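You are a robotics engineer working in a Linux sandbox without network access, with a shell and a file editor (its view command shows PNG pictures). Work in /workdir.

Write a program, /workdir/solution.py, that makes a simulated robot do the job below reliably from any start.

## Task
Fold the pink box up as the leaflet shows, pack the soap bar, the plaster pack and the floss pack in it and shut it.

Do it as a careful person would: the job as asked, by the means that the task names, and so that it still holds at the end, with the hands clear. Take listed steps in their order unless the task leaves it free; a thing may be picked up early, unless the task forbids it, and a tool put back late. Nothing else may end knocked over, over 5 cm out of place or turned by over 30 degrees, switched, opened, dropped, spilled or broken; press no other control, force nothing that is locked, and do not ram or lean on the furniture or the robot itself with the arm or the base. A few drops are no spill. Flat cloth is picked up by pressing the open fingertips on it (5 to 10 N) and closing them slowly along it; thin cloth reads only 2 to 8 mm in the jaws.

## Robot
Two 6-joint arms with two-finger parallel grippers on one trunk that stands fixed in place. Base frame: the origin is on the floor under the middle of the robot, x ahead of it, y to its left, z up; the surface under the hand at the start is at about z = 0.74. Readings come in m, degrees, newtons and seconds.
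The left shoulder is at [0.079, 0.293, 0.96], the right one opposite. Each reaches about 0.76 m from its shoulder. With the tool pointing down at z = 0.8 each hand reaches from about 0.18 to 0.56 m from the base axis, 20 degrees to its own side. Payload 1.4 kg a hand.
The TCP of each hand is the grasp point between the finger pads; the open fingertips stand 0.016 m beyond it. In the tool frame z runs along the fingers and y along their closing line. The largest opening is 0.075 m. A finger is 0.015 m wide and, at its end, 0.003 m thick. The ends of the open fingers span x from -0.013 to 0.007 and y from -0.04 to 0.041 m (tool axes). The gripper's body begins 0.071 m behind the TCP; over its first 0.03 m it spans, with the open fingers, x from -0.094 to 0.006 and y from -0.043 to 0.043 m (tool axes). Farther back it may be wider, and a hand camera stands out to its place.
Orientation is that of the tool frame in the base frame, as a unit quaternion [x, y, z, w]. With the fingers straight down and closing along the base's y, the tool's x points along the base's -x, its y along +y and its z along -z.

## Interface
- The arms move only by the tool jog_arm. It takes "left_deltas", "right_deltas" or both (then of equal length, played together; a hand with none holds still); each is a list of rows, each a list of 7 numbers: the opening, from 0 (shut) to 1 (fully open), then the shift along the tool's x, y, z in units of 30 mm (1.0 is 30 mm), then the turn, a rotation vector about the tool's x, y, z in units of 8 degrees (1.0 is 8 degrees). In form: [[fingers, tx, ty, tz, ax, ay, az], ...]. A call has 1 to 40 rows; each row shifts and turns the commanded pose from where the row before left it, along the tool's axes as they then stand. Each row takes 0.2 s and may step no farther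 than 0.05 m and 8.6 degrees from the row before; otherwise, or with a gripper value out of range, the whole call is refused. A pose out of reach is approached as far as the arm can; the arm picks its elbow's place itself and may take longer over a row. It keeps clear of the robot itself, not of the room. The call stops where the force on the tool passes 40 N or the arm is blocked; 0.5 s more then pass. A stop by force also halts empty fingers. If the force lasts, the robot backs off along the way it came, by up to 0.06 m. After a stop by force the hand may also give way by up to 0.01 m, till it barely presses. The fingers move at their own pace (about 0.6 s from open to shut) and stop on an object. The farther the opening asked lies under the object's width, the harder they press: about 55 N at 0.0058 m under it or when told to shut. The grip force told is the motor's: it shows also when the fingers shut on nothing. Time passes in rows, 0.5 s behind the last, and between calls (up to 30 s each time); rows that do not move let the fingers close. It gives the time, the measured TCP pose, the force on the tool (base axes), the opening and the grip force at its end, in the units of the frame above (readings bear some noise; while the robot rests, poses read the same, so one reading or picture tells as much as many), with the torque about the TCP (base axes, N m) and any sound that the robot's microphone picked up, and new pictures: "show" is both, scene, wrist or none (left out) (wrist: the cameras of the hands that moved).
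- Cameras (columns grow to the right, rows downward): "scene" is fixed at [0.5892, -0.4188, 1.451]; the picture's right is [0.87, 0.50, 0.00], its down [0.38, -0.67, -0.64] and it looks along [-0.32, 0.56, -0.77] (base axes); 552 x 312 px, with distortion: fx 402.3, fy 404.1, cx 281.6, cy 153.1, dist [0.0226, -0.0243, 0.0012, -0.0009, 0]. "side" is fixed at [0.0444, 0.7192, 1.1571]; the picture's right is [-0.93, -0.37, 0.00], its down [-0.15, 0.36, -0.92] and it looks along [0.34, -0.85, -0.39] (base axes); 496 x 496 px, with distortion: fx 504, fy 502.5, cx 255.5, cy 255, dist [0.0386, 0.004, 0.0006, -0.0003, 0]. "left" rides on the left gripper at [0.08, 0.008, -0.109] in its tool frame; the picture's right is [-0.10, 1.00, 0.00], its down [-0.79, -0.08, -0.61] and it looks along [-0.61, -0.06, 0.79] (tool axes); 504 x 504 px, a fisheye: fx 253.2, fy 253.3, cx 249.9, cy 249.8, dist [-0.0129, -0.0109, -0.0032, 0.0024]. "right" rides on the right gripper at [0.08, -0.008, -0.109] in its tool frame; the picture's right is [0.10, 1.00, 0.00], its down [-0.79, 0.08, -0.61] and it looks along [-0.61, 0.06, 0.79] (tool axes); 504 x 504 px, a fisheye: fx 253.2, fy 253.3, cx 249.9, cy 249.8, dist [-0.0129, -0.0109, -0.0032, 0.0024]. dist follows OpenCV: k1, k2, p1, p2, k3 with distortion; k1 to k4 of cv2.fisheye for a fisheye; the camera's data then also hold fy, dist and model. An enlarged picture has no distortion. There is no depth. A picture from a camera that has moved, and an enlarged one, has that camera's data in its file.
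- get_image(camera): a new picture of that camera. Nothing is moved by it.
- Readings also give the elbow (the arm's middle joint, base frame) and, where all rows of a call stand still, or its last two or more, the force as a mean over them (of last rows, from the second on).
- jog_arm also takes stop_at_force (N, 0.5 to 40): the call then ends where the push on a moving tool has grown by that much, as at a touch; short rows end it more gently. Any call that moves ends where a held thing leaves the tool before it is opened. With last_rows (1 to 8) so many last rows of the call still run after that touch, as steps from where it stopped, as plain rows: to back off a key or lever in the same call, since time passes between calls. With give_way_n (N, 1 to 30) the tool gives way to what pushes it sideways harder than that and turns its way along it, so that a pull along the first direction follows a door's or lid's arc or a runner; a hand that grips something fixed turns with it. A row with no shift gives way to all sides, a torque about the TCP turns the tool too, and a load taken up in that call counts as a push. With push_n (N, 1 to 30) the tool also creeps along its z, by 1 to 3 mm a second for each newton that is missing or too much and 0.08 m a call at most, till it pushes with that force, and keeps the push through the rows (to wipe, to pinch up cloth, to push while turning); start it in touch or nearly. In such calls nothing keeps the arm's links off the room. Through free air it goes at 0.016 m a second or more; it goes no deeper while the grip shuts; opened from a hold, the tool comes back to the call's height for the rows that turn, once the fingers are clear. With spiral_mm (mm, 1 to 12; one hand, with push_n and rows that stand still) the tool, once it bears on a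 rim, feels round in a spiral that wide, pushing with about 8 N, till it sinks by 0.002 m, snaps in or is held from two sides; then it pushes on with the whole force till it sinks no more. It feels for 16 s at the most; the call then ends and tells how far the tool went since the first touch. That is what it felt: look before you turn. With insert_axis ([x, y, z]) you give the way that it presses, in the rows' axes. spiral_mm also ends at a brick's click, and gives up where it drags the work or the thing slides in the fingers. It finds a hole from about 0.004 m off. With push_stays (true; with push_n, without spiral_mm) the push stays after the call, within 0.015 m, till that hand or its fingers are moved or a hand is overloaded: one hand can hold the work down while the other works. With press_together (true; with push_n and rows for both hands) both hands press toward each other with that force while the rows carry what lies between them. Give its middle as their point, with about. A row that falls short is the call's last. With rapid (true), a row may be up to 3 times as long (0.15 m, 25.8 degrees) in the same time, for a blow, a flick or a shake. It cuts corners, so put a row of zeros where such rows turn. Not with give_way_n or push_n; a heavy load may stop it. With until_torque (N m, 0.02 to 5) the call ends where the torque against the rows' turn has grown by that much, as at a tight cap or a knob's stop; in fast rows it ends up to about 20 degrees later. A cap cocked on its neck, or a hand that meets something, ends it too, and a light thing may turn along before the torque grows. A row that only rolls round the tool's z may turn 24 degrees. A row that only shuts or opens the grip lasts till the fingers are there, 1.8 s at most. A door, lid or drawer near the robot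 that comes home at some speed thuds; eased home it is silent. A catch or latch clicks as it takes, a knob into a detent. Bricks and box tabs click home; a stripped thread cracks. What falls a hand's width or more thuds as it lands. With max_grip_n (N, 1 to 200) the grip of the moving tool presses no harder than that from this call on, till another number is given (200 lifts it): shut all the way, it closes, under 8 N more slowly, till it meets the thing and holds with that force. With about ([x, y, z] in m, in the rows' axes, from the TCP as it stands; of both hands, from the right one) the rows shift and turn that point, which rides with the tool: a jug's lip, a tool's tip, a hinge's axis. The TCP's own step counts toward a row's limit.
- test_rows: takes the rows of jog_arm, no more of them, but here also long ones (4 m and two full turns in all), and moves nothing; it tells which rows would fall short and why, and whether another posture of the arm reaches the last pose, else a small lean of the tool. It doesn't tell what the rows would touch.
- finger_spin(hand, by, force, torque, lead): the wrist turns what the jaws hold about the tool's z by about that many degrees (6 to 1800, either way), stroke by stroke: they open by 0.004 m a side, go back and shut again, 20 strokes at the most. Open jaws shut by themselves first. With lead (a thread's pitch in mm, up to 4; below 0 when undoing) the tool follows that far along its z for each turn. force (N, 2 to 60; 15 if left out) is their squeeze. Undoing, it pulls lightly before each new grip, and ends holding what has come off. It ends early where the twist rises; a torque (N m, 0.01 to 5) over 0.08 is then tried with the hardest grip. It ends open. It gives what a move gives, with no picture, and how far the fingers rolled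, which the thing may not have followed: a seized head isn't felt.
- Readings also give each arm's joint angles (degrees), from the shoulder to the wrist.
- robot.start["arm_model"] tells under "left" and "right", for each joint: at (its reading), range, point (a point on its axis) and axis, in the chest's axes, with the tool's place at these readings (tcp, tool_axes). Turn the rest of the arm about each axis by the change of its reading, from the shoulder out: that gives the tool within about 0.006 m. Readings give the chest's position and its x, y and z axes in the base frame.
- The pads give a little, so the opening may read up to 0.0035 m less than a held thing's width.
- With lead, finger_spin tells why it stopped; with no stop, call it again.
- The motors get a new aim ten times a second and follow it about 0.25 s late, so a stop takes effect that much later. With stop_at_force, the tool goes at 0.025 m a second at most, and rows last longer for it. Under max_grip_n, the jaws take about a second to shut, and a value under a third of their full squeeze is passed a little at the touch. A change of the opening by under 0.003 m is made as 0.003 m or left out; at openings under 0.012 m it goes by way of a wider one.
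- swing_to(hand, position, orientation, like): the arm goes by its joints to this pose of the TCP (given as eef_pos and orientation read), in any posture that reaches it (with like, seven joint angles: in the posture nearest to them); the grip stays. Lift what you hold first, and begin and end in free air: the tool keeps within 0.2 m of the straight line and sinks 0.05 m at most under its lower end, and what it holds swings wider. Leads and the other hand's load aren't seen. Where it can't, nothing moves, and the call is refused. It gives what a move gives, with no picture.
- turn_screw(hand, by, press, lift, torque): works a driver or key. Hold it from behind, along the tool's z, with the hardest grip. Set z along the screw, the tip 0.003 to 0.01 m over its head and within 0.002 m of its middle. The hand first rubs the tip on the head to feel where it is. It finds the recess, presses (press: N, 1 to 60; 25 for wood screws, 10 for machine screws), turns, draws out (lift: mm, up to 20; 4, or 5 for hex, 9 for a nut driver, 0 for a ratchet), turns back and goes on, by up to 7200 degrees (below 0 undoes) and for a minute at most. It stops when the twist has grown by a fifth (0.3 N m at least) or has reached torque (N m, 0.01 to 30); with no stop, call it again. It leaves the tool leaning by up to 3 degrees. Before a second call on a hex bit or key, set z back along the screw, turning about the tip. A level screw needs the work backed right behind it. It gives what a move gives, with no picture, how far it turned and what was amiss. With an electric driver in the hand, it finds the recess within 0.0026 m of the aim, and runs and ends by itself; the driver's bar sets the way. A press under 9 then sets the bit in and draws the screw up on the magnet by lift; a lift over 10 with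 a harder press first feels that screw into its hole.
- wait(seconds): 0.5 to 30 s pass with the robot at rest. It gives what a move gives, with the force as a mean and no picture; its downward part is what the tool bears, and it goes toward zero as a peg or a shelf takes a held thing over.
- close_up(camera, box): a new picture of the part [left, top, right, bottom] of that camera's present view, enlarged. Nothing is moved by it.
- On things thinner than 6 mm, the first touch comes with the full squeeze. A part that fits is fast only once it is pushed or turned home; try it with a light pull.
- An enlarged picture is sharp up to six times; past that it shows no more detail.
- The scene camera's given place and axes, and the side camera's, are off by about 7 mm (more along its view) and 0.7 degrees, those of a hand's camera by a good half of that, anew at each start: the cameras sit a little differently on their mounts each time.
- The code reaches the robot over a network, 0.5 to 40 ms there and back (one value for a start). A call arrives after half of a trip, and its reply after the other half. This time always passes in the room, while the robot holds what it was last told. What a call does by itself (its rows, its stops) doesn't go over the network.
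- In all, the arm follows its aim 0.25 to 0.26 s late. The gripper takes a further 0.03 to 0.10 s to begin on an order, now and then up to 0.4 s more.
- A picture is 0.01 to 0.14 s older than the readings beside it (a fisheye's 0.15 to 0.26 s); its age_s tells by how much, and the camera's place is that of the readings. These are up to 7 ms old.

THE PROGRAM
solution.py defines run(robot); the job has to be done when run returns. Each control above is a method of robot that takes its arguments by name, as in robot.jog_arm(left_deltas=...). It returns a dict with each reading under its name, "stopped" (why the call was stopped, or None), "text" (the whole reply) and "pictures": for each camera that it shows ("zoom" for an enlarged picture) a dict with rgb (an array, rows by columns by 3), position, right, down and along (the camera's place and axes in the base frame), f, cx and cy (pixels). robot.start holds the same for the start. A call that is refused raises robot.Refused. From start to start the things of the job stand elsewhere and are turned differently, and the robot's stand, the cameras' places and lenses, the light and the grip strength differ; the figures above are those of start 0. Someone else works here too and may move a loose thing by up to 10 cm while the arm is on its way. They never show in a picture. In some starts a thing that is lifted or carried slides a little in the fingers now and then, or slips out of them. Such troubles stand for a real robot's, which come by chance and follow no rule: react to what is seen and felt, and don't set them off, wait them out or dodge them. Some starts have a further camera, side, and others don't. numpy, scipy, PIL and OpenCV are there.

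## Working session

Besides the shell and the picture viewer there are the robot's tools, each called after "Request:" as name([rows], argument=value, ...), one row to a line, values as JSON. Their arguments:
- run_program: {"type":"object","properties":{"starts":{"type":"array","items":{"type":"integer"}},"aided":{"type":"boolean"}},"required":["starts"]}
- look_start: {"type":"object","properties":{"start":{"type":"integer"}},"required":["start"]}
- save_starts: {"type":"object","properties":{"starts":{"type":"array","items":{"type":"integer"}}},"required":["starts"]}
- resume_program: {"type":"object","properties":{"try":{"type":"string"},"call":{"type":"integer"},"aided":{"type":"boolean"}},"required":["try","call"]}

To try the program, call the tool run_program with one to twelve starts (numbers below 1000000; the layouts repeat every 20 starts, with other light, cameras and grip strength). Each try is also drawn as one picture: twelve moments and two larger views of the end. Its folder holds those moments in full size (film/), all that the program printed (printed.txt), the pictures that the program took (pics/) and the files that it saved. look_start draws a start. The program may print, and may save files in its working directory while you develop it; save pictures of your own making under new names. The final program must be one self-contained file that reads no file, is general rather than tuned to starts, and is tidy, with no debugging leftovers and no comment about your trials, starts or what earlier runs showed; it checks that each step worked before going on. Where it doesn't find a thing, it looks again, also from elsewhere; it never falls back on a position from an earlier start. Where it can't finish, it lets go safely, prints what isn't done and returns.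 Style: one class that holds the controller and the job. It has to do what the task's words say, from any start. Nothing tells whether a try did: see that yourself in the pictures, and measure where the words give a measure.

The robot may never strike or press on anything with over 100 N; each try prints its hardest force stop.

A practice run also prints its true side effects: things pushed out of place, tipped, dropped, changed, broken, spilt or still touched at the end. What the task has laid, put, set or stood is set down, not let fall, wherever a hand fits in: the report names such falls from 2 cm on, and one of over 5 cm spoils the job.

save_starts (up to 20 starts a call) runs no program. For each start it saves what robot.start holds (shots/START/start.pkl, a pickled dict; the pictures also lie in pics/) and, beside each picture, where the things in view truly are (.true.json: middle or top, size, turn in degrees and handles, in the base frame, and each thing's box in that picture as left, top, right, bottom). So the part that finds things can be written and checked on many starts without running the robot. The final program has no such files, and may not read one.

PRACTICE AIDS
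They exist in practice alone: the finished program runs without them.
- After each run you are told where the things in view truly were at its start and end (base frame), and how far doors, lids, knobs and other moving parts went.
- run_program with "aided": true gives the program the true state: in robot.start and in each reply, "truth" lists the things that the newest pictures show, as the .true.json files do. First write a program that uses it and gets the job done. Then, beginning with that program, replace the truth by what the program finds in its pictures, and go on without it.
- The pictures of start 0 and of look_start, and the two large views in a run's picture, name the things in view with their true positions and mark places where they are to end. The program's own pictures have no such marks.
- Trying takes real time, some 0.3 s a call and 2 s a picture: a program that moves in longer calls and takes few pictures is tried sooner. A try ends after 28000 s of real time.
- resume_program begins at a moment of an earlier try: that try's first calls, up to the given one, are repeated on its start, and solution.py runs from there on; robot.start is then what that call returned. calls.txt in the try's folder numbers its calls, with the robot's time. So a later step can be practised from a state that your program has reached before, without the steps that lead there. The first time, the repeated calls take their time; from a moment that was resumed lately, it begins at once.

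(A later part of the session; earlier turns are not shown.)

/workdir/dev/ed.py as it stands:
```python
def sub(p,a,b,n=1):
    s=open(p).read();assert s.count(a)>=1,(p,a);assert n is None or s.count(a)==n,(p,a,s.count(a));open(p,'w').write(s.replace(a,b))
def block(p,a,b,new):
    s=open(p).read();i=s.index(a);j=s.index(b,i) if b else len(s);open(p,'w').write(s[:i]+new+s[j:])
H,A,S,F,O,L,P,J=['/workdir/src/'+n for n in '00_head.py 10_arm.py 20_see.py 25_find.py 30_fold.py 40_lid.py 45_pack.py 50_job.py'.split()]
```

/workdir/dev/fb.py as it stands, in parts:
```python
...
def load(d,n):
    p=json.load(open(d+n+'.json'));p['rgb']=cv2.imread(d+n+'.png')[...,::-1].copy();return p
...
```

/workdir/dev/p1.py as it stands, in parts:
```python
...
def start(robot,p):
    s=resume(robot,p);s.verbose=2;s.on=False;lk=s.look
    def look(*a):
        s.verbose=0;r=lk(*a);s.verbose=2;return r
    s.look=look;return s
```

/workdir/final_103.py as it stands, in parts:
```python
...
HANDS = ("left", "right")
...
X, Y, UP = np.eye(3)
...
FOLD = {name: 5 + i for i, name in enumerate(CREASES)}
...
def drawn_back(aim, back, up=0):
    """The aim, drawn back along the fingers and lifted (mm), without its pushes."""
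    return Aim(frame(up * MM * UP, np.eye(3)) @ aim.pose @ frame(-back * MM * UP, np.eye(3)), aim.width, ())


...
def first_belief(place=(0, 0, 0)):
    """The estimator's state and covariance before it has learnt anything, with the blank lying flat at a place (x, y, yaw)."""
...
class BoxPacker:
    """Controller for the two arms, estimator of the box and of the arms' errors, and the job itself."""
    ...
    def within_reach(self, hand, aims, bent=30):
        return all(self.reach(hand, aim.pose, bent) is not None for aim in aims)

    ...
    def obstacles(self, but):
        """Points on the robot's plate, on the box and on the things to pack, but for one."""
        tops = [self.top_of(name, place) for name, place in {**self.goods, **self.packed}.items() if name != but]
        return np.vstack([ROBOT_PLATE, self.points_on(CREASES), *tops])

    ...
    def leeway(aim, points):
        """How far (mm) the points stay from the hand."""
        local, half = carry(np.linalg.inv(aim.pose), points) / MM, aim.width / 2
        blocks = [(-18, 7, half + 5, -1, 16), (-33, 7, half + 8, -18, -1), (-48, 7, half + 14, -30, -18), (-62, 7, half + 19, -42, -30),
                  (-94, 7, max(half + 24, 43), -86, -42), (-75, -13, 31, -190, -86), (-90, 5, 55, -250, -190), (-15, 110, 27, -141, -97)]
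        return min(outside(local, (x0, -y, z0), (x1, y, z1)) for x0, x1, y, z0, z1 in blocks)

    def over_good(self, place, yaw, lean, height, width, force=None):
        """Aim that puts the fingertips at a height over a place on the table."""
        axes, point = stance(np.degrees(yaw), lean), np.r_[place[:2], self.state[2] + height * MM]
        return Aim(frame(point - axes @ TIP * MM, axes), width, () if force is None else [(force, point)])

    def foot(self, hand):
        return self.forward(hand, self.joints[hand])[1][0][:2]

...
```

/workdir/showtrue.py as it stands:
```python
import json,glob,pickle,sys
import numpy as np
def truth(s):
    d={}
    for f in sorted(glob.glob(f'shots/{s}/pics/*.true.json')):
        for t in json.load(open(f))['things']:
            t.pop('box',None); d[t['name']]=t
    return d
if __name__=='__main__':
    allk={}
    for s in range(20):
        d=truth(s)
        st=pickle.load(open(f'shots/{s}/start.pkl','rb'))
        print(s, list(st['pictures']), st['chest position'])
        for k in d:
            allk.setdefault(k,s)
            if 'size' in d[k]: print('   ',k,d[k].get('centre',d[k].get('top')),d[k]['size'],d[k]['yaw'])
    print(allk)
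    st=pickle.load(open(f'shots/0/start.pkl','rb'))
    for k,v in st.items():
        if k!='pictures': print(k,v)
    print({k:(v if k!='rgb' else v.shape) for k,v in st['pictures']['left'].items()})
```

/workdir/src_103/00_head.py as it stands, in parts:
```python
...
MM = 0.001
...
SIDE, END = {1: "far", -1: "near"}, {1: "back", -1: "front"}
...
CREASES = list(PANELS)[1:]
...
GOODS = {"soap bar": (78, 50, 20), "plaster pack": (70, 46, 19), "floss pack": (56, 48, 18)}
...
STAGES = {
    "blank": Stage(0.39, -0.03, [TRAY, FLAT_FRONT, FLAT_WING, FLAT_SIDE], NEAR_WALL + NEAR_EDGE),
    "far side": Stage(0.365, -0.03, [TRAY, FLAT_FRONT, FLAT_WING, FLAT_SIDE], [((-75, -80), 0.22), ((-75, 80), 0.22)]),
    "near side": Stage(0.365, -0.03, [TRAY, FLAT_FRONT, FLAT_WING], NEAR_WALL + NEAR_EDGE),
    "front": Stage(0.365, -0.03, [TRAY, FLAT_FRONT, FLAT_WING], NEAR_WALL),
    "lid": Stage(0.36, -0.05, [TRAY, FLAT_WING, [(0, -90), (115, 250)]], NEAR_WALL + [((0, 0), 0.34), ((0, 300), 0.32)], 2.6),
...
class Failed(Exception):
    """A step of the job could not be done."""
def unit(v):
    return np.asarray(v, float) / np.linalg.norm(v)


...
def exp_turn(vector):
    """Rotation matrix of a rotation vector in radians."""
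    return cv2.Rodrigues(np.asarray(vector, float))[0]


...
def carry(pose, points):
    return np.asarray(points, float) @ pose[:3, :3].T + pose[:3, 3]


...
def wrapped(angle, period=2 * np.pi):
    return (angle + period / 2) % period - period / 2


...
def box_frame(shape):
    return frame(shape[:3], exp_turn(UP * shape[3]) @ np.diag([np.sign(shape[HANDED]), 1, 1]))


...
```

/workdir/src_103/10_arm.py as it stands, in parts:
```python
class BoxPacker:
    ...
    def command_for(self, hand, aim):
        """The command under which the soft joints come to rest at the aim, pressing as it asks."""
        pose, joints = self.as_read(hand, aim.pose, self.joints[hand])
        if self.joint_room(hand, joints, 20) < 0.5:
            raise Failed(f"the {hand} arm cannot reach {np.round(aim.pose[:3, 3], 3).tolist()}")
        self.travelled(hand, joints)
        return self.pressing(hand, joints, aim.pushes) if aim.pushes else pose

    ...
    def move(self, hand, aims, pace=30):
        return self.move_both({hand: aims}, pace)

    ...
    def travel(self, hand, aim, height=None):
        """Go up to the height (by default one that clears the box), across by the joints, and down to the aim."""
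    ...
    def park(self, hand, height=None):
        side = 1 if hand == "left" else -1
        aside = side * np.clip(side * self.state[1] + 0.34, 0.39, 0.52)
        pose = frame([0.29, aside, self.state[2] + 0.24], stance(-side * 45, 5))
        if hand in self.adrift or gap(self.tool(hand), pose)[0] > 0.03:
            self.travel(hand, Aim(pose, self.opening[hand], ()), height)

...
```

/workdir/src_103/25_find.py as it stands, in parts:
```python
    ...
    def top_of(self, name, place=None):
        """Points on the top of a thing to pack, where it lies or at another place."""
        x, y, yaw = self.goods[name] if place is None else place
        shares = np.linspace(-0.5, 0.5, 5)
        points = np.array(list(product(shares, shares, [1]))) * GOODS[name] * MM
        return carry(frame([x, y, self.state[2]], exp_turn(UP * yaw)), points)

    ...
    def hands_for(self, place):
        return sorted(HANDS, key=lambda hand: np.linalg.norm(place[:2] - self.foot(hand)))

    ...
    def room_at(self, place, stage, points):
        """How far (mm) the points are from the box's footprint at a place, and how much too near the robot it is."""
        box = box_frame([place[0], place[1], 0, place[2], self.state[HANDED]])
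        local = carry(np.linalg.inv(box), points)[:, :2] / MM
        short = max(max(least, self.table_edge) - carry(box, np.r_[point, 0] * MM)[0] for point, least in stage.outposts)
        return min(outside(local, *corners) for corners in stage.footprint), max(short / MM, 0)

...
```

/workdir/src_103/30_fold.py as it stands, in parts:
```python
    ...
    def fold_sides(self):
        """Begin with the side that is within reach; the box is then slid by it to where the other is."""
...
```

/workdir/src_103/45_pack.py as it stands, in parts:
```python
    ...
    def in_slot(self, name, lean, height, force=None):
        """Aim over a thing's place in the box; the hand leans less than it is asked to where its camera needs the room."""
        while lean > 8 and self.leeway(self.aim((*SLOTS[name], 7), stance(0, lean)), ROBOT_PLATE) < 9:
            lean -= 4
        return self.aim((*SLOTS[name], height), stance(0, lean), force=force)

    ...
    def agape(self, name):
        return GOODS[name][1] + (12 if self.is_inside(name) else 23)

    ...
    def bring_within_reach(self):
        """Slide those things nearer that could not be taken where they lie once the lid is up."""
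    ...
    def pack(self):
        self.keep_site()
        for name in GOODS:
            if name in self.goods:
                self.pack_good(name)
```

```bash
cd /workdir; cat src/25_find.py
```

```text
    # ---------------------------------------------------------------- finding things

    def match_box(self, views, middle, yaws, span):
        def faces_at(yaw):
            shape = self.state[:SHAPE].copy()
            shape[BOX] = *middle, yaw
            return box_faces(shape)

        return match("box", views, faces_at, middle, yaws, span, 0.4, 4 * MM)

    def search_blank(self, views, degrees):
        """Place (x, y, yaw) of the flat blank anywhere before the robot, with its yaw between these degrees."""
        middle, yaws = np.array([0.38, 0, TABLE]), np.radians(np.arange(*degrees, 4))
        return best_match(self.match_box(views, middle, yaws, 0.32), middle, yaws, 4 * MM)[0]

    def search_box(self, views):
        """Take the box to stand at the place near its last one that fits the views best."""
        for span, turns in ((0.12, np.arange(-36, 37, 6)), (0.03, np.arange(-6, 7, 3))):
            middle, yaws = self.state[:3].copy(), self.state[3] + np.radians(turns)
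            self.state[[0, 1, 3]] = best_match(self.match_box(views, middle, yaws, span), middle, yaws, 4 * MM)[0]
        self.unsettle(8, 4)

    def search_good(self, name, views, near=None, span=0.12):
        """Place (x, y, yaw) of a thing to pack, anywhere or near a place, and its score."""
        height = self.state[2] + GOODS[name][2] * MM * (1 if name == "floss pack" else 0.5)
        place, span = (np.array([0.5, 0, 0]), 0.45) if near is None else (near, span)
        for step, turns in ((3 * MM, np.arange(-90, 90, 10)), (2 * MM, np.arange(-12, 13, 4)), (MM, np.arange(-4, 5))):
            middle, yaws = np.r_[place[:2], height], place[2] + np.radians(turns)
            scores = match(name, views, lambda yaw: block_faces(name, (*middle[:2], yaw), self.state[2]), middle, yaws, span, 0.07, step)
            (place, score), span = best_match(scores, middle, yaws, step), 0.03 if step > 2 * MM else 0.01
        return place, score

    def overlook(self):
        """A picture from each hand's camera, taken high over its end of the box."""
        for end, along in ((-1, -90), (1, 170)):
            hand, (x, y, _) = self.hand_at(end), carry(box_frame(self.state), along * MM * Y)
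            pose = self.leaning(hand, frame([np.clip(x, 0.3, 0.5) + 0.05, y, self.state[2] + 0.24], stance(0, 5)))
            self.travel(hand, Aim(pose, OPENING, ()), ALOFT)
        return {hand: self.view(hand).picture for hand in HANDS}

    def try_blank(self, place, pictures):
        """Fit the blank to the hands' pictures from this place, with nothing else known. Returns the misfit that is left."""
        self.state, self.covariance = first_belief(place)
        self.unsettle(15, 3)
        for pair in 2 * list(pictures.items()):
            self.fit_picture(*pair)
        return np.mean([misfit(self.placed(*pair), self.state).sum() for pair in pictures.items()])

    def find_blank(self):
        """Find the flat blank, and see from above which way round it lies."""
        self.state, self.covariance = first_belief()
        for hand in HANDS:
            self.park(hand)
        views = [self.view(name) for name in ("scene", *HANDS)]
        for _ in range(2):
            self.state, self.covariance = first_belief(self.search_blank(views, (-90, 270)))
            pictures = self.overlook()
            views += [self.placed(*pair) for pair in pictures.items()]
            places = [self.search_blank(views, degrees) for degrees in ((-90, 90), (90, 270))]
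            miss = self.try_blank(min(places, key=lambda place: self.try_blank(place, pictures)), pictures)
            self.unsettle(3, 1)
            for hand in HANDS:
                self.park(hand, ALOFT)
            if miss < 0.02:
                return
        raise Failed("the flat pink box is not in sight")

    def find_box(self, groups):
        """Find the box from above with both hands' cameras, and see how these groups of its creases stand. Returns the worse misfit."""
        pictures = self.overlook()
        self.search_box([self.placed(*pair) for pair in pictures.items()])
        for _ in range(2):
            for names in groups:
                self.choose_angles(names, [self.placed(*pair) for pair in pictures.items()])
            self.unsettle(3, 1.5)
            for pair in pictures.items():
                self.fit_picture(*pair)
        misses = [misfit(self.placed(*pair), self.state).sum() for pair in pictures.items()]
        self.unsettle(2, 1)
        for hand in HANDS:
            self.park(hand, ALOFT)
        if min(misses) > 0.15:
            raise Failed("the box is not in sight")
        return max(misses)

    def look_down(self, hand, x, y):
        """A view of the table around a place from above."""
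        pose = self.leaning(hand, frame([x - 0.1, y, self.state[2] + 0.24], stance(0, 10)))
        self.travel(hand, Aim(pose, OPENING, ()), ALOFT)
        return self.look(hand)

    def find_goods(self, names):
        """Look the table over with both hands' cameras for these things."""
        for x, spots in ((0.48, (0.22, 0.02)), (0.56, (0.32, 0.12)), (0.4, (0.32, 0.1))):
            views = []
            for hand, side in zip(HANDS, (1, -1)):
                views += [self.look_down(hand, x, side * y) for y in spots]
                self.park(hand, ALOFT)
            found = {name: self.search_good(name, views) for name in names}
            self.goods.update({name: place for name, (place, score) in found.items() if score > 1.3})
            names = [name for name, (_, score) in found.items() if score <= 1.3]
            if not names:
                return
        raise Failed(f"the {names[0]} is not in sight")

    def find_table_edge(self):
        """The table's near edge is the last dark line across the picture before the box."""
        picture = self.view("scene").picture
        self.fit_picture("scene", picture)
        middle, cells, step = np.array([0.3, 0, self.state[2]]), 200, 2 * MM
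        rgb = balanced(overhead(self.placed("scene", picture), middle, cells, step))
        pale, light = np.abs(rgb - 1).max(-1) < 0.15, rgb.mean(-1)
        drop = pale[4:-2] & pale[6:] & (light[:-6] < 0.85 * light[4:-2]) & (light[:-6] > 0)
        places = middle[0] + (np.arange(len(drop)) - cells) * step
        lines = places[(drop.sum(1) > 50) & (places < self.state[0] - 0.08)]
        self.table_edge = lines.max() if len(lines) else self.state[0] - 0.13

    def survey(self):
        self.find_table_edge()
        self.find_goods(list(GOODS))
        self.row_end = max(self.top_of(name)[:, 0].max() for name in GOODS)

    # ---------------------------------------------------------------- making room

    def top_of(self, name, place=None):
        """Points on the top of a thing to pack, where it lies or at another place."""
        x, y, yaw = self.goods[name] if place is None else place
        shares = np.linspace(-0.5, 0.5, 5)
        points = np.array(list(product(shares, shares, [1]))) * GOODS[name] * MM
        return carry(frame([x, y, self.state[2]], exp_turn(UP * yaw)), points)

    def points_on(self, panels):
        poses = panel_poses(self.state)[0]
        return np.vstack([carry(poses[name], GRIDS[name]) for name in panels])

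    def obstacles(self, but):
        """Points on the robot's plate, on the box and on the things to pack, but for one."""
        tops = [self.top_of(name, place) for name, place in {**self.goods, **self.packed}.items() if name != but]
        return np.vstack([ROBOT_PLATE, self.points_on(CREASES), *tops])

    @staticmethod
    def leeway(aim, points):
        """How far (mm) the points stay from the hand."""
        local, half = carry(np.linalg.inv(aim.pose), points) / MM, aim.width / 2
        blocks = [(-18, 7, half + 5, -1, 16), (-33, 7, half + 8, -18, -1), (-48, 7, half + 14, -30, -18), (-62, 7, half + 19, -42, -30),
                  (-94, 7, max(half + 24, 43), -86, -42), (-75, -13, 31, -190, -86), (-90, 5, 55, -250, -190), (-15, 110, 27, -141, -97)]
        return min(outside(local, (x0, -y, z0), (x1, y, z1)) for x0, x1, y, z0, z1 in blocks)

    def over_good(self, place, yaw, lean, height, width, force=None):
        """Aim that puts the fingertips at a height over a place on the table."""
        axes, point = stance(np.degrees(yaw), lean), np.r_[place[:2], self.state[2] + height * MM]
        return Aim(frame(point - axes @ TIP * MM, axes), width, () if force is None else [(force, point)])

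    def foot(self, hand):
        return self.forward(hand, self.joints[hand])[1][0][:2]

    def hands_for(self, place):
        return sorted(HANDS, key=lambda hand: np.linalg.norm(place[:2] - self.foot(hand)))

    def go_over(self, hand, aim):
        """Bring one hand over the things to pack, with the other out of the way."""
        self.park(HANDS[hand == "left"])
        self.travel(hand, aim)

    def sight(self, hand, name, sure=False):
        """Look at a thing from close by. Returns whether it lies where it was thought to; if that is sure, it is not searched for."""
        known = self.goods[name]
        place, score = self.search_good(name, [self.look(hand)], known, 0.03 if sure else 0.12)
        if score < 0.65:
            if not sure:
                self.park(hand, ALOFT)
                self.find_goods([name])
            return sure
        place[2] = known[2] + wrapped(place[2] - known[2], np.pi / 2 if name == "floss pack" else np.pi)
        self.goods[name] = place
        return np.linalg.norm(place[:2] - known[:2]) < 12 * MM and abs(place[2] - known[2]) < 0.2

    def drag_path(self, hand, name, target):
        """Aims that slide a thing to the target with two fingertips on its top; None if there are none."""
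        start, obstacles = self.goods[name], self.obstacles(name)
        way, out = target - start, start[:2] - self.foot(hand)
        push = 2.5 * np.r_[way[:2], 0] / max(np.linalg.norm(way[:2]), 0.03)

        def step(share, aside):
            yaw = np.arctan2(out[1], out[0]) + aside + (share - 0.2) * 1.35 * way[2]
            for lean in range(20, 48, 3):
                aim = self.over_good(start + share * way, yaw, lean, GOODS[name][2], GOODS[name][1] - 14, push * (share > 0) - 7 * UP)
                if self.within_reach(hand, [aim, drawn_back(aim, -15), drawn_back(aim, -10, 15)], 20):
                    return aim if min(self.leeway(drawn_back(aim, 0, up), obstacles) for up in (0, 50, 100, 150)) > 4 else None
            return None

        for aside in np.radians(ASIDES):
            path = list(takewhile(bool, (step(share, aside) for share in np.linspace(0, 1, 6))))
            if len(path) == 6:
                return path
        return None

    def dragging_hand(self, name, target):
        return next((hand for hand in self.hands_for(self.goods[name]) if self.drag_path(hand, name, target)), None)

    def drag(self, name, target):
        """Slide a thing to the target (x, y, yaw); it is left alone if it is found to lie elsewhere than was thought."""
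        hand = self.dragging_hand(name, target)
        if hand is None:
            raise Failed(f"the {name} is out of reach")
        self.go_over(hand, drawn_back(self.drag_path(hand, name, target)[0], 35, 25)._replace(width=OPENING))
        path = self.sight(hand, name) and self.drag_path(hand, name, target)
        if path:
            self.move(hand, [drawn_back(path[0], 0, 10)], 15)
            self.settle(hand, drawn_back(path[0], 0, 10), 1.5 * MM)
            if self.move(hand, [drawn_back(path[0], 0)] + path, 8):
                lag = np.clip((path[-1].pose - self.tool(hand))[:3, 3] * (1, 1, 0), -12 * MM, 12 * MM)
                with suppress(Failed):
                    self.move(hand, [path[-1]._replace(pose=frame(lag, np.eye(3)) @ path[-1].pose)], 8)
            self.goods[name] = np.r_[carry(self.tool(hand), TIP * MM)[:2], target[2]]
            self.ease(hand, 12)
            self.move(hand, [drawn_back(Aim(self.tool(hand), OPENING, ()), 30, 20)])
            self.sight(hand, name)
        return hand

    def standing_at(self, site):
        """The box's x, y and yaw in the room for a site, whose y counts toward the lid and whose yaw brings the lid nearer."""
        x, y, yaw = site
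        return np.array([x, y, yaw] if self.state[HANDED] > 0 else [x, -y, np.pi - yaw])

    def room_at(self, place, stage, points):
        """How far (mm) the points are from the box's footprint at a place, and how much too near the robot it is."""
        box = box_frame([place[0], place[1], 0, place[2], self.state[HANDED]])
        local = carry(np.linalg.inv(box), points)[:, :2] / MM
        short = max(max(least, self.table_edge) - carry(box, np.r_[point, 0] * MM)[0] for point, least in stage.outposts)
        return min(outside(local, *corners) for corners in stage.footprint), max(short / MM, 0)

    def spare(self, name):
        """How far a thing can go back toward the end of the row."""
        spare = self.row_end - self.top_of(name)[:, 0].max()
        return spare if spare > 15 * MM else 0

    def make_room(self, name, side):
        """Slide the box by a side (0: flat) to where a stage of the work has room, and first push back what lies in the way."""
        stage = STAGES[name]
        lined_up = np.vstack([self.top_of(good) + self.spare(good) * X for good in self.goods] + [np.full((1, 3), 9.0)])

        def cost(place):
            room, short = self.room_at(place, stage, lined_up)
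            miss = place - self.standing_at((stage.x, stage.y, stage.swing * (place[0] - 0.32)))
            miss[2] = wrapped(miss[2])
            return np.square([*(miss / (0.02, 0.025, 0.03 if stage.swing else 0.09)), max(14 - room, 0) / 4, short / 2]).sum()

        yaws = np.radians(np.arange(0, 15) if stage.swing else np.arange(-8, 11, 2))
        sites = product(stage.x + np.arange(-0.05, 0.061, 0.005), stage.y + np.arange(-0.03, 0.031, 0.015), yaws)
        best = min(map(self.standing_at, sites), key=cost)
        for good in list(self.goods):
            for _ in range(3):
                room = self.room_at(best, stage, self.top_of(good))[0]
                if room < 8 and self.spare(good):
                    self.park(self.drag(good, self.goods[good] + min(self.spare(good), (25 - room) * MM) * X))
        for _ in range(2):
            if cost(self.state[[0, 1, 3]]) > cost(best) + 3:
                self.park(self.shift_box(side, best) if side else self.drag_blank(best))
        self.site = best

    def keep_site(self):
        """Slide the box back if it has been moved off the place where it is packed and shut."""
        miss = self.state[[0, 1, 3]] - self.site
        if np.linalg.norm(miss[:2]) > 35 * MM or abs(wrapped(miss[2])) > np.radians(4.5):
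            self.make_room("lid", 1)
```

View /workdir/runs/104_start221/film.png

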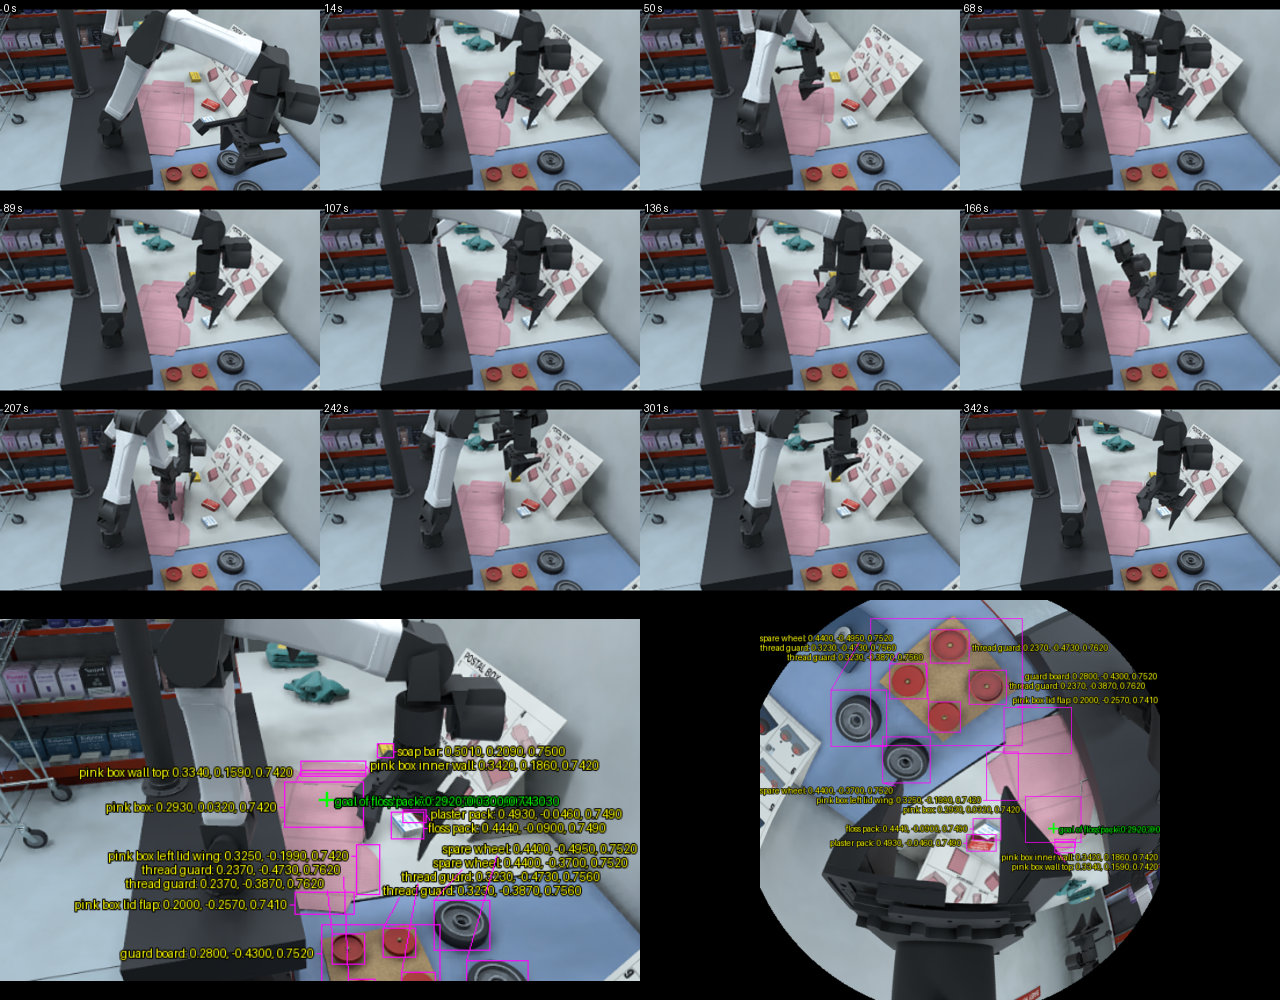

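```bash
cd /workdir; cat > /tmp/an4.py <<'E'
import sys;sys.path.insert(0,'/workdir')
import pickle,numpy as np
from final_103 import *
st=pickle.load(open('shots/1/start.pkl','rb'))
class R: start=st
s=BoxPacker(R)
s.state,s.covariance=first_belief((.293,.032,np.radians(162)));s.state[FOLD['far side']]=np.radians(79)
s.goods={'soap bar':np.r_[.501,.209,np.radians(-96)],'plaster pack':np.r_[.493,-.046,np.radians(-54)],'floss pack':np.r_[.444,-.09,np.radians(-81)]}
name='floss pack';start=s.goods[name];obst=s.obstacles(name)
for hand in HANDS:
    out=start[:2]-s.foot(hand)
    for aside in (0,20,-20,40,-40,60,-60,80,-80):
        yaw=np.arctan2(out[1],out[0])+np.radians(aside);o=[]
        for lean in (0,5,10,15,20,26,32,38):
            aim=s.over_good(start,yaw,lean,18,34,-7*UP)
            ok=s.within_reach(hand,[aim,drawn_back(aim,-15),drawn_back(aim,-10,15)],20)
            o.append('%2d:%s%4.0f'%(lean,'R' if ok else '-',min(s.leeway(drawn_back(aim,0,up),obst) for up in(0,50,100,150))))
        print(hand,'%4d'%aside,' '.join(o))
E
python3 /tmp/an4.py; grep -h "sight #.* False" runs/*/printed.txt | cut -c1-120 | sort -u | wc -l; grep -H -B0 "sight #.* False" runs/0[6-9]*/printed.txt runs/10*/printed.txt | cut -c6-140 | head -40
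```

```text
left    0  0:-  15  5:-  16 10:-  16 15:R  16 20:R  16 26:R  16 32:R  17 38:R  15
left   20  0:-  10  5:-  10 10:-  10 15:R  10 20:R  10 26:R  12 32:R  14 38:R  17
left  -20  0:-  15  5:-  15 10:-  15 15:R  15 20:R  15 26:R  15 32:R   5 38:R  -5
left   40  0:-  11  5:-  11 10:-  11 15:-  11 20:R  11 26:R  11 32:R  13 38:R  16
left  -40  0:-  17  5:-  17 10:-  17 15:-  17 20:R  17 26:R  17 32:R   6 38:R  -1
left   60  0:-  15  5:-  16 10:-  16 15:-  16 20:R  15 26:R  15 32:R  16 38:R  18
left  -60  0:-  22  5:-  21 10:-  21 15:-  20 20:R  20 26:R  18 32:R  17 38:R  15
left   80  0:-  15  5:-  19 10:-  21 15:-  21 20:-  20 26:-  18 32:-  21 38:-  22
left  -80  0:-  26  5:-  26 10:-  26 15:-  25 20:-  24 26:-  23 32:-  21 38:-  19
right    0  0:R  15  5:R  19 10:R  19 15:R  18 20:R  17 26:R  16 32:R  19 38:R  21
right   20  0:R  15  5:R  15 10:R  15 15:R  15 20:R  15 26:R  15 32:R  17 38:R  20
right  -20  0:R  15  5:R  15 10:R  14 15:R  14 20:R  13 26:R  14 32:R  17 38:R  19
right   40  0:R  10  5:R  10 10:R  10 15:R  10 20:R  10 26:R  12 32:R  15 38:R  17
right  -40  0:R  14  5:R  14 10:R  14 15:R  14 20:R  14 26:R  14 32:R  14 38:R  14
right   60  0:R  11  5:R  11 10:R  11 15:R  10 20:R  10 26:R  12 32:R  15 38:R  18
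right  -60  0:R  13  5:R  13 10:R  13 15:R  13 20:R  13 26:R  13 32:R  13 38:R  15
right   80  0:R  14  5:R  16 10:R  15 15:R  15 20:R  14 26:R  14 32:R  17 38:R  17
right  -80  0:R  16  5:R  17 10:R  18 15:R  18 20:R  18 26:R  18 32:R  17 38:R  11
75
064_start0/printed.txt:   sight #680 pack_good False sc0.93 plas(334 -72 -1) true(324 -75 752 179 t0)

064_start0/printed.txt:   sight #714 pack_good False sc1.78 flos(398 -66 -95) true(384 -72 762 -180 t22)

064_start1/printed.txt:   sight #135 make_room False sc0.80 flos(504 -153 -166) true(513 -153 749 -81 t0)

064_start1/printed.txt:   sight #682 bring_within_reach False sc0.86 flos(506 -149 -80) true(513 -153 749 -81 t0)

064_start1/printed.txt:   sight #779 pack_good False sc0.68 flos(379 68 194) true(378 61 752 -180 t0)

064_start10/printed.txt:   sight #724 bring_within_reach False sc0.79 soap(510 125 81) true(509 135 750 -100 t0)

064_start10/printed.txt:   sight #837 pack_good False sc0.77 flos(415 -74 96) true(417 -61 752 10 t0)

064_start11/printed.txt:   sight #868 pack_good False sc0.71 flos(435 -68 -82) true(436 -64 752 1 t0)

064_start13/printed.txt:   sight #909 bring_within_reach False sc0.92 soap(575 5 44) true(566 14 750 -136 t0)

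064_start13/printed.txt:   sight #922 bring_within_reach False sc0.89 flos(607 -111 -100) true(605 -104 749 -101 t0)

064_start13/printed.txt:   sight #956 bring_within_reach False sc0.84 plas(640 178 -13) true(630 185 749 -9 t0)

064_start13/printed.txt:   sight #1026 pack_good False sc0.68 flos(445 -71 -89) true(439 -61 752 -178 t0)

064_start13/printed.txt:   sight #1039 grasp False sc0.85 plas(662 199 -15) true(647 208 749 -8 t0)

064_start13/printed.txt:   sight #1132 grasp False sc0.87 plas(508 98 28) true(502 103 749 24 t0)

064_start2/printed.txt:   sight #742 pack_good False sc0.71 flos(380 -73 -90) true(374 -65 752 -179 t0)

064_start3/printed.txt:   sight #741 pack_good False sc0.69 flos(383 -69 -89) true(374 -71 752 -180 t0)

064_start7/printed.txt:   sight #716 pack_good False sc0.68 flos(391 -71 84) true(378 -73 752 -178 t0)

067_start24/printed.txt:   sight #688 bring_within_reach False sc0.89 plas(577 5 -91) true(573 1 749 -96 t0)

067_start26/printed.txt:   sight #777 grasp False sc0.90 flos(507 -114 -83) true(517 -116 749 -81 t0)

067_start29/printed.txt:   sight #690 bring_within_reach False sc0.91 plas(573 76 -84) true(574 65 749 -83 t0)

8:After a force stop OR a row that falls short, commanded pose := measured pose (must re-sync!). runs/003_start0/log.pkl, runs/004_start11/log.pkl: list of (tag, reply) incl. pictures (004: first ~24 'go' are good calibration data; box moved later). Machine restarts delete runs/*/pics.
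```

```bash
cd /workdir; nproc; python3 - <<'E'
import re,glob,numpy as np
seen=set()
for f in sorted(glob.glob('runs/*/printed.txt')):
    first={};done=set()
    for l in open(f,errors='ignore'):
        for m in re.finditer(r'(soap|plas|flos)\([^)]*\) true\((-?\d+) (-?\d+) (\d+) (-?\d+)',l):
            g=m[1];p=np.array([int(m[i]) for i in(2,3,5)])
            if g not in first and 'sight' not in l:first[g]=p
            elif 'sight' in l and g in first and g not in done:
                done.add(g);d=p-first[g]
                if np.hypot(*d[:2])>20:print(f[5:-12],g,first[g],'->',d,l.split()[2:4])
E
```

```text
2
058_start8 plas [589  36 -93] -> [-15  60   1] ['bring_within_reach', 'False']
067_start24 plas [661   0 -90] -> [-88   1  -6] ['bring_within_reach', 'False']
067_start32 flos [ 494 -128  -88] -> [-7 71 -1] ['grasp', 'False']
068_start40 soap [489 173  87] -> [-27 -85   0] ['make_room', 'False']
068_start42 soap [504  48 -94] -> [-14 -48   0] ['grasp', 'False']
068_start51 plas [661 -50 -90] -> [-51  74   0] ['bring_within_reach', 'False']
077_start75 plas [ 625 -111 -117] -> [-81  48  -6] ['bring_within_reach', 'False']
077_start77 plas [510 -26 -94] -> [18 11  7] ['grasp', 'False']
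085_start131 flos [ 617 -254   51] -> [-61   1   2] ['hover', 'False']
087_start142 soap [504  48 -94] -> [ -9 -65   0] ['hover', 'False']
```

```bash
cd /workdir; cat > dev/mc.py <<'E'
"""mc.py FIRST LAST : a thing is moved at its first sighting; planning only."""
import sys,pickle,time,traceback,importlib,os
import numpy as np
sys.path.insert(0,'/workdir')
open('/tmp/clean_%d.py'%os.getpid(),'w').write(''.join(open('/workdir/%s/'%os.environ.get('SRC','src')+f).read() for f in sorted(os.listdir('/workdir/'+os.environ.get('SRC','src'))) if f.endswith('.py')))
sys.path.insert(0,'/tmp');S=importlib.import_module('clean_%d'%os.getpid());globals().update({k:v for k,v in vars(S).items() if not k.startswith('__')})
from showtrue import truth
S.COMPLIANCE=S.COMPLIANCE*0
class Quick(BoxPacker):
    def move_both(s,plans,pace):
        for h,aims in plans.items():
            for a in aims:s.command[h]=s.command_for(h,a);s.opening[h]=a.width
        return True
    def settle(s,*a):pass
    def wait(s,t):pass
    def jaws(s,h,w,force=200):s.opening[h]=w;return s.width(h)
    def width(s,h):return 48 if s.opening[h]==0 else s.opening[h]
    def look(s,*a):pass
    def find_box(s,*a):return 0
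    def grip_wall(s,hand,point,axes,force=25,width=36):
        s.travel(hand,s.aim(point-40*axes[:,2],axes,width));s.move(hand,[s.aim(point,axes,width)])
        d=min(s.leeway(s.aim(point,axes,width),s.top_of(g)) for g in s.goods)
        if d<0:s.log.append('!grip%.0f'%d)
    def fold_side(s,side):
        s.check('far side' if side>0 else 'near side',side);s.state[FOLD[SIDE[side]+' side']]=np.radians(79)
    def check(s,tag,side=0):
        if side==0:
            st=STAGES[tag];r=min(s.room_at(s.state[[0,1,3]],st,s.top_of(g))[0] for g in s.goods)
            if r<2:s.log.append('!%s room %.0f'%(tag,r))
    def make_room(s,name,side):
        super().make_room(name,side);s.check(name)
        c=s.room_at(s.state[[0,1,3]],STAGES[name],np.full((1,3),9.))[1]
        if c>12:s.log.append('!short%.0f'%c)
    def low(s,name):
        p=s.obstacles(name);return p[p[:,2]<s.state[2]+.045,:2]
    def room(s,name,place):
        x,y,yaw=place;loc=(s.low(name)-[x,y])@exp_turn(UP*yaw)[:2,:2]
        return (np.abs(loc)/MM-np.array(GOODS[name][:2])/2).max(1).min()
    def sight(s,hand,name,sure=False):
        if name==s.victim and not sure:
            s.victim=None
            for _ in range(300):
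                r,a=s.rng.uniform(.045,.1),s.rng.uniform(0,2*np.pi);p=s.goods[name]+[r*np.cos(a),r*np.sin(a),0]
                if s.top_of(name,p)[:,0].max()<s.row_end+.004 and abs(p[1])<.33 and s.room(name,p)>6 and abs((carry(np.linalg.inv(box_frame(s.state)),[*p[:2],.74]))[0])>.1:
                    s.log.append('MOVED %s %s'%(name[:2],np.round((p-s.goods[name])[:2]*1000).astype(int).tolist()));s.goods[name]=p;return False
        return True
    def drag(s,name,target):
        a=s.goods[name].copy();n=len(s.log);r=super().drag(name,target)
        if len(s.log)==n:
            d=min(s.room(name,a+(target-a)*u) for u in(.25,.5,.75,1))
            s.log.append('D%s(%.0f %.0f %.0f)%s'%(name[:2],*((target-a)*[1000,1000,57.3]),'!hit%.0f'%d if d<0 else ''))
        return r
    def shift_box(s,side,place):
        a=s.state[[0,1,3]].copy();ch=place-a;ch[2]=wrapped(ch[2]);d=99
        for u in np.linspace(0,1,7):
            s.state[[0,1,3]]=a+u*ch;d=min([d]+[s.room(g,s.goods[g]) for g in s.goods])
        s.state[[0,1,3]]=a;s.log.append('S(%.0f %.0f %.0f)%s'%(*(place*[1000,1000,57.3]),'!sweep%.0f'%d if d<0 else ''))
        return super().shift_box(side,place)
def one(seed,victim=True):
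    n=seed%20;rng=np.random.default_rng(seed)
    class R:start=pickle.load(open(f'/workdir/shots/{n}/start.pkl','rb'))
    T=truth(n);s=Quick(R);s.rng=rng;s.log=[];s.victim=list(GOODS)[seed//20%3] if victim else None;b=T['pink box']
    s.state,s.covariance=first_belief((*b['centre'][:2],np.radians(b['yaw'])))
    s.goods={g:np.r_[T[g]['centre'][:2],np.radians(T[g]['yaw'])] for g in GOODS};s.row_end=max(s.top_of(g)[:,0].max() for g in GOODS)
    s.table_edge=round((T['soap bar']['centre'][0]-.35)*20)/20
    def setf(d):
        for k,v in d.items():s.state[FOLD[k]]=np.radians(v)
    t=time.time();res='ok'
    try:
        for h in HANDS:s.park(h)
        s.fold_sides();s.make_room('front',1);setf({k:92 for k in CREASES if k.endswith('ear')});s.make_room('front',1)
        setf({'far side':89,'near side':89,'front wall':90,'wall top':81,'inner wall':98})
        s.make_room('lid',1);s.bring_within_reach()
        setf({'back wall':39,'lid':4,'far wing':92,'near wing':92,'flap':62});s.pack()
    except Failed as e:res='FAIL %s %s'%(e,[x.name for x in traceback.extract_tb(e.__traceback__)][1:4])
    print(seed,res,'%.0fs'%(time.time()-t),*s.log,flush=True);return s
if __name__=='__main__':
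    a=sys.argv[1:]
    for seed in (range(int(a[0]),int(a[1])) if len(a)==2 else map(int,a[0].split(','))):one(seed,'NOV' not in os.environ)
E
export OMP_NUM_THREADS=1; time (timeout 500 python3 dev/mc.py 0 60 > /tmp/mc1.txt 2>&1 & timeout 500 python3 dev/mc.py 60 120 > /tmp/mc2.txt 2>&1; wait); cat /tmp/mc1.txt /tmp/mc2.txt | wc -l; cat /tmp/mc1.txt /tmp/mc2.txt | grep -E 'FAIL|!|Error' | cut -c1-260 | head -40
```

```text
6
real	8m20.014s
user	16m29.066s
sys	0m1.903s
```

```bash
cd /workdir; cat /tmp/mc1.txt /tmp/mc2.txt; export OMP_NUM_THREADS=1; timeout -s INT 60 python3 dev/mc.py 3,  2>&1 | tail -3;  timeout -s INT 40 python3 dev/mc.py 3 2>&1 | grep -A1 "File" | cut -c1-170| head -40
```

```text
0 ok 4s MOVED so [-10, 79] Dso(27 0 0) S(355 -30 4) S(340 -35 3)
1 ok 3s Dfl(60 0 0) S(355 45 176) S(340 65 176) MOVED so [-43, 30]
2 ok 3s Dfl(16 0 0) S(365 -30 0) S(345 -50 4) MOVED so [-18, 57]
60 ok 3s MOVED so [14, -75] S(355 -30 4) S(340 -35 3)
61 ok 8s Dfl(60 0 0) S(355 45 176) S(340 65 176) MOVED so [-21, -79] Dso(15 0 0)
62 ok 3s Dfl(16 0 0) S(365 -30 0) S(345 -50 4) MOVED so [-1, -79]
    return umr_maximum(a, axis, None, out, keepdims, initial, where)
KeyboardInterrupt
  File "/workdir/dev/mc.py", line 79, in <module>
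    for seed in (range(int(a[0]),int(a[1])) if len(a)==2 else map(int,a[0].split(','))):one(seed,'NOV' not in os.environ)
--
  File "/workdir/dev/mc.py", line 74, in one
    setf({'back wall':39,'lid':4,'far wing':92,'near wing':92,'flap':62});s.pack()
--
  File "/tmp/clean_18080.py", line 1899, in pack
    self.pack_good(name)
--
  File "/tmp/clean_18080.py", line 1887, in pack_good
    self.drag(name, self.handy_place(name, obstacles, limit))
--
  File "/tmp/clean_18080.py", line 1797, in handy_place
    if self.plan_grasp(name, place, obstacles, margin) and self.dragging_hand(name, place):
--
  File "/tmp/clean_18080.py", line 1781, in plan_grasp
    and min(self.leeway(aim, obstacles) for aim in aims) > 2 + margin / 3):
--
  File "/tmp/clean_18080.py", line 1781, in <genexpr>
    and min(self.leeway(aim, obstacles) for aim in aims) > 2 + margin / 3):
--
  File "/tmp/clean_18080.py", line 1086, in leeway
    return min(outside(local, (x0, -y, z0), (x1, y, z1)) for x0, x1, y, z0, z1 in blocks)
  File "/tmp/clean_18080.py", line 1086, in <genexpr>
    return min(outside(local, (x0, -y, z0), (x1, y, z1)) for x0, x1, y, z0, z1 in blocks)
--
  File "/tmp/clean_18080.py", line 203, in outside
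    return np.maximum(np.subtract(low, points), np.subtract(points, high)).max(-1).min()
--
    return umr_maximum(a, axis, None, out, keepdims, initial, where)
```

```bash
cd /workdir; export OMP_NUM_THREADS=1; cat > /tmp/d.py <<'E'
import sys;sys.path.insert(0,'/workdir/dev')
from mc import *
def hp(s,name,obst,limit):
    print(s.log,name,s.goods,s.packed,s.state[:5],limit)
    place=s.goods[name]
    for lean,hand in product((20,15,25,30),s.hands_for(place)):
        out=np.r_[unit(place[:2]-s.foot(hand)),0];facing=np.pi*(out@exp_turn(UP*place[2])@X<0)
        for turned in(facing,facing+np.pi):
            aims=[s.over_good(place,place[2]+turned,lean,h,s.agape(name)) for h in(4,72,38,100,125,150)]
            print(lean,hand,round(turned),s.within_reach(hand,aims[:2]),s.within_reach(hand,[s.in_slot(name,lean,h) for h in(7,72)]),[round(s.leeway(a,obst)) for a in aims])
    raise SystemExit
Quick.handy_place=hp
one(3)
E
python3 /tmp/d.py | cut -c1-600
```

```text
['Dpl(19 0 0)', 'Dfl(65 0 0)', 'S(350 -30 2)', 'S(340 -50 3)', 'MOVED so [-46, 20]'] soap bar {'soap bar': array([ 0.45618747,  0.16446828, -1.51843645]), 'plaster pack': array([ 0.49353792, -0.04502894, -1.44862328]), 'floss pack': array([ 0.49516117, -0.15700002, -2.02458193])} {} [ 0.34       -0.05        0.74        0.05235988  1.        ] 0.5350068406623392
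20 left 0 True True [-15, -8, -15, -5, 1, 7]
20 left 3 True True [-11, -14, -15, -6, 1, 4]
20 right 3 False True [-11, -14, -15, -6, 1, 4]
20 right 6 False True [-15, -8, -15, -5, 1, 7]
15 left 0 True True [-15, -12, -15, -5, 1, 6]
15 left 3 True True [-8, -14, -15, -5, 1, 4]
15 right 3 False True [-8, -14, -15, -5, 1, 4]
15 right 6 False True [-15, -12, -15, -5, 1, 6]
25 left 0 True True [-15, -11, -15, -4, 2, 8]
25 left 3 False True [-13, -14, -15, -5, 1, 5]
25 right 3 False True [-13, -14, -15, -5, 1, 5]
25 right 6 False True [-15, -11, -15, -4, 2, 8]
30 left 0 True True [-15, -10, -15, -4, 2, 7]
30 left 3 False True [-15, -14, -15, -5, 1, 4]
30 right 3 False True [-15, -14, -15, -5, 1, 4]
30 right 6 False True [-15, -10, -15, -4, 2, 7]
```

```bash
cd /workdir; python3 - <<'E'
exec(open('dev/ed.py').read())
sub('dev/mc.py',"    t=time.time();res='ok'\n","""    t=time.time();res='ok'
    import signal
    def alarm(*a):raise Failed('SLOW')
    signal.signal(signal.SIGALRM,alarm);signal.alarm(int(os.environ.get('LIM',20)))
""")
sub('dev/mc.py',"    print(seed,res,","    signal.alarm(0)\n    print(seed,res,")
sub('dev/mc.py',"s.log.append('MOVED %s %s'%(name[:2],np.round((p-s.goods[name])[:2]*1000).astype(int).tolist()))","s.log.append('MOVED %s %s to %s'%(name[:2],np.round((p-s.goods[name])[:2]*1000).astype(int).tolist(),np.round(p[:2]*1000).astype(int).tolist()))")
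E
cat > mc.sh <<'E'
#!/bin/bash
# mc.sh FIRST MID LAST
cd /workdir; export OMP_NUM_THREADS=1; python3 dev/mc.py $1 $2 > /tmp/mc1.txt 2>&1 & python3 dev/mc.py $2 $3 > /tmp/mc2.txt 2>&1; wait
cat /tmp/mc1.txt /tmp/mc2.txt > /tmp/mc.txt; echo runs $(wc -l < /tmp/mc.txt) moved $(grep -c MOVED /tmp/mc.txt) fail $(grep -c FAIL /tmp/mc.txt) warn $(grep -c '!' /tmp/mc.txt)
grep -E 'FAIL|!|Error' /tmp/mc.txt | sed "s/'//g" | cut -c1-${C:-230} | head -${N:-40}
E
chmod +x mc.sh; time ./mc.sh 0 60 120
```

```text
Still running in the background as job /tmp/bash_jobs.1000/a847371c2f59 (pid 18110).
```

```bash
cat /tmp/bash_jobs.1000/a847371c2f59/stdout | sed -E 's/ (D..|S)\([^)]*\)( |$)/ /g; s/ (D..|S)\([^)]*\)( |$)/ /g;s/ (D..|S)\([^)]*\)( |$)/ /g' | cut -c1-200
```

```text
runs 120 moved 88 fail 57 warn 0
3 FAIL SLOW [pack, pack_good, handy_place] 20s MOVED so [-46, 20] to [456, 164]
4 FAIL SLOW [bring_within_reach, handy_place, plan_grasp] 20s 
8 FAIL SLOW [bring_within_reach, handy_place, free] 20s 
9 FAIL SLOW [bring_within_reach, handy_place, plan_grasp] 20s 
10 FAIL SLOW [bring_within_reach, handy_place, plan_grasp] 20s 
11 FAIL SLOW [bring_within_reach, handy_place, plan_grasp] 20s 
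12 FAIL SLOW [pack, pack_good, handy_place] 20s MOVED so [-44, -12] to [461, 143]
13 FAIL SLOW [bring_within_reach, handy_place, plan_grasp] 20s 
15 FAIL SLOW [bring_within_reach, handy_place, free] 20s 
16 FAIL SLOW [bring_within_reach, handy_place, free] 20s 
17 FAIL SLOW [pack, pack_good, handy_place] 20s MOVED so [-51, 56] to [451, 130]
18 FAIL SLOW [bring_within_reach, plan_grasp, within_reach] 20s 
19 FAIL SLOW [pack, pack_good, handy_place] 20s MOVED so [-51, -44] to [448, 161]
24 FAIL SLOW [bring_within_reach, handy_place, plan_grasp] 20s 
25 FAIL SLOW [pack, pack_good, handy_place] 20s MOVED pl [-38, 42] to [491, 101] 
27 FAIL SLOW [pack, pack_good, drag] 20s MOVED pl [-33, 77] to [464, 141]
28 FAIL SLOW [bring_within_reach, handy_place, free] 20s MOVED pl [-23, 42] to [566, 78]
29 FAIL SLOW [bring_within_reach, handy_place, free] 20s 
31 FAIL SLOW [bring_within_reach, handy_place, plan_grasp] 20s 
33 FAIL SLOW [bring_within_reach, handy_place, plan_grasp] 20s 
35 FAIL SLOW [bring_within_reach, handy_place, free] 20s MOVED pl [-61, 16] to [564, -95] 
37 FAIL SLOW [pack, pack_good, handy_place] 20s MOVED pl [-14, -47] to [496, -73] 
38 FAIL SLOW [bring_within_reach, handy_place, free] 20s MOVED pl [-69, 7] to [487, 11]
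44 FAIL SLOW [bring_within_reach, handy_place, plan_grasp] 20s 
48 FAIL SLOW [bring_within_reach, plan_grasp, agape] 20s MOVED fl [-55, -38] to [465, -156] 
49 FAIL SLOW [bring_within_reach, handy_place, free] 20s MOVED fl [-54, -36] to [553, -70]
51 FAIL SLOW [bring_within_reach, handy_place, plan_grasp] 20s 
53 FAIL SLOW [bring_within_reach, handy_place, free] 20s MOVED fl [-9, -45] to [624, -154]
55 FAIL SLOW [bring_within_reach, handy_place, plan_grasp] 20s 
56 FAIL SLOW [bring_within_reach, handy_place, free] 20s MOVED fl [84, 9] to [552, -202] 
63 FAIL SLOW [pack, pack_good, handy_place] 20s MOVED so [-56, -2] to [446, 142]
64 FAIL SLOW [bring_within_reach, handy_place, plan_grasp] 20s 
68 FAIL SLOW [bring_within_reach, handy_place, free] 20s 
69 FAIL SLOW [bring_within_reach, handy_place, free] 20s 
70 FAIL SLOW [pack, pack_good, hover] 20s MOVED so [-26, 38] to [523, 82]
71 FAIL SLOW [bring_within_reach, handy_place, plan_grasp] 20s 
73 FAIL SLOW [bring_within_reach, handy_place, plan_grasp] 20s 
75 FAIL SLOW [bring_within_reach, handy_place, free] 20s 
76 FAIL SLOW [bring_within_reach, handy_place, free] 20s 
78 FAIL SLOW [pack, pack_good, plan_grasp] 20s MOVED so [-59, -28] to [494, 104]
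```

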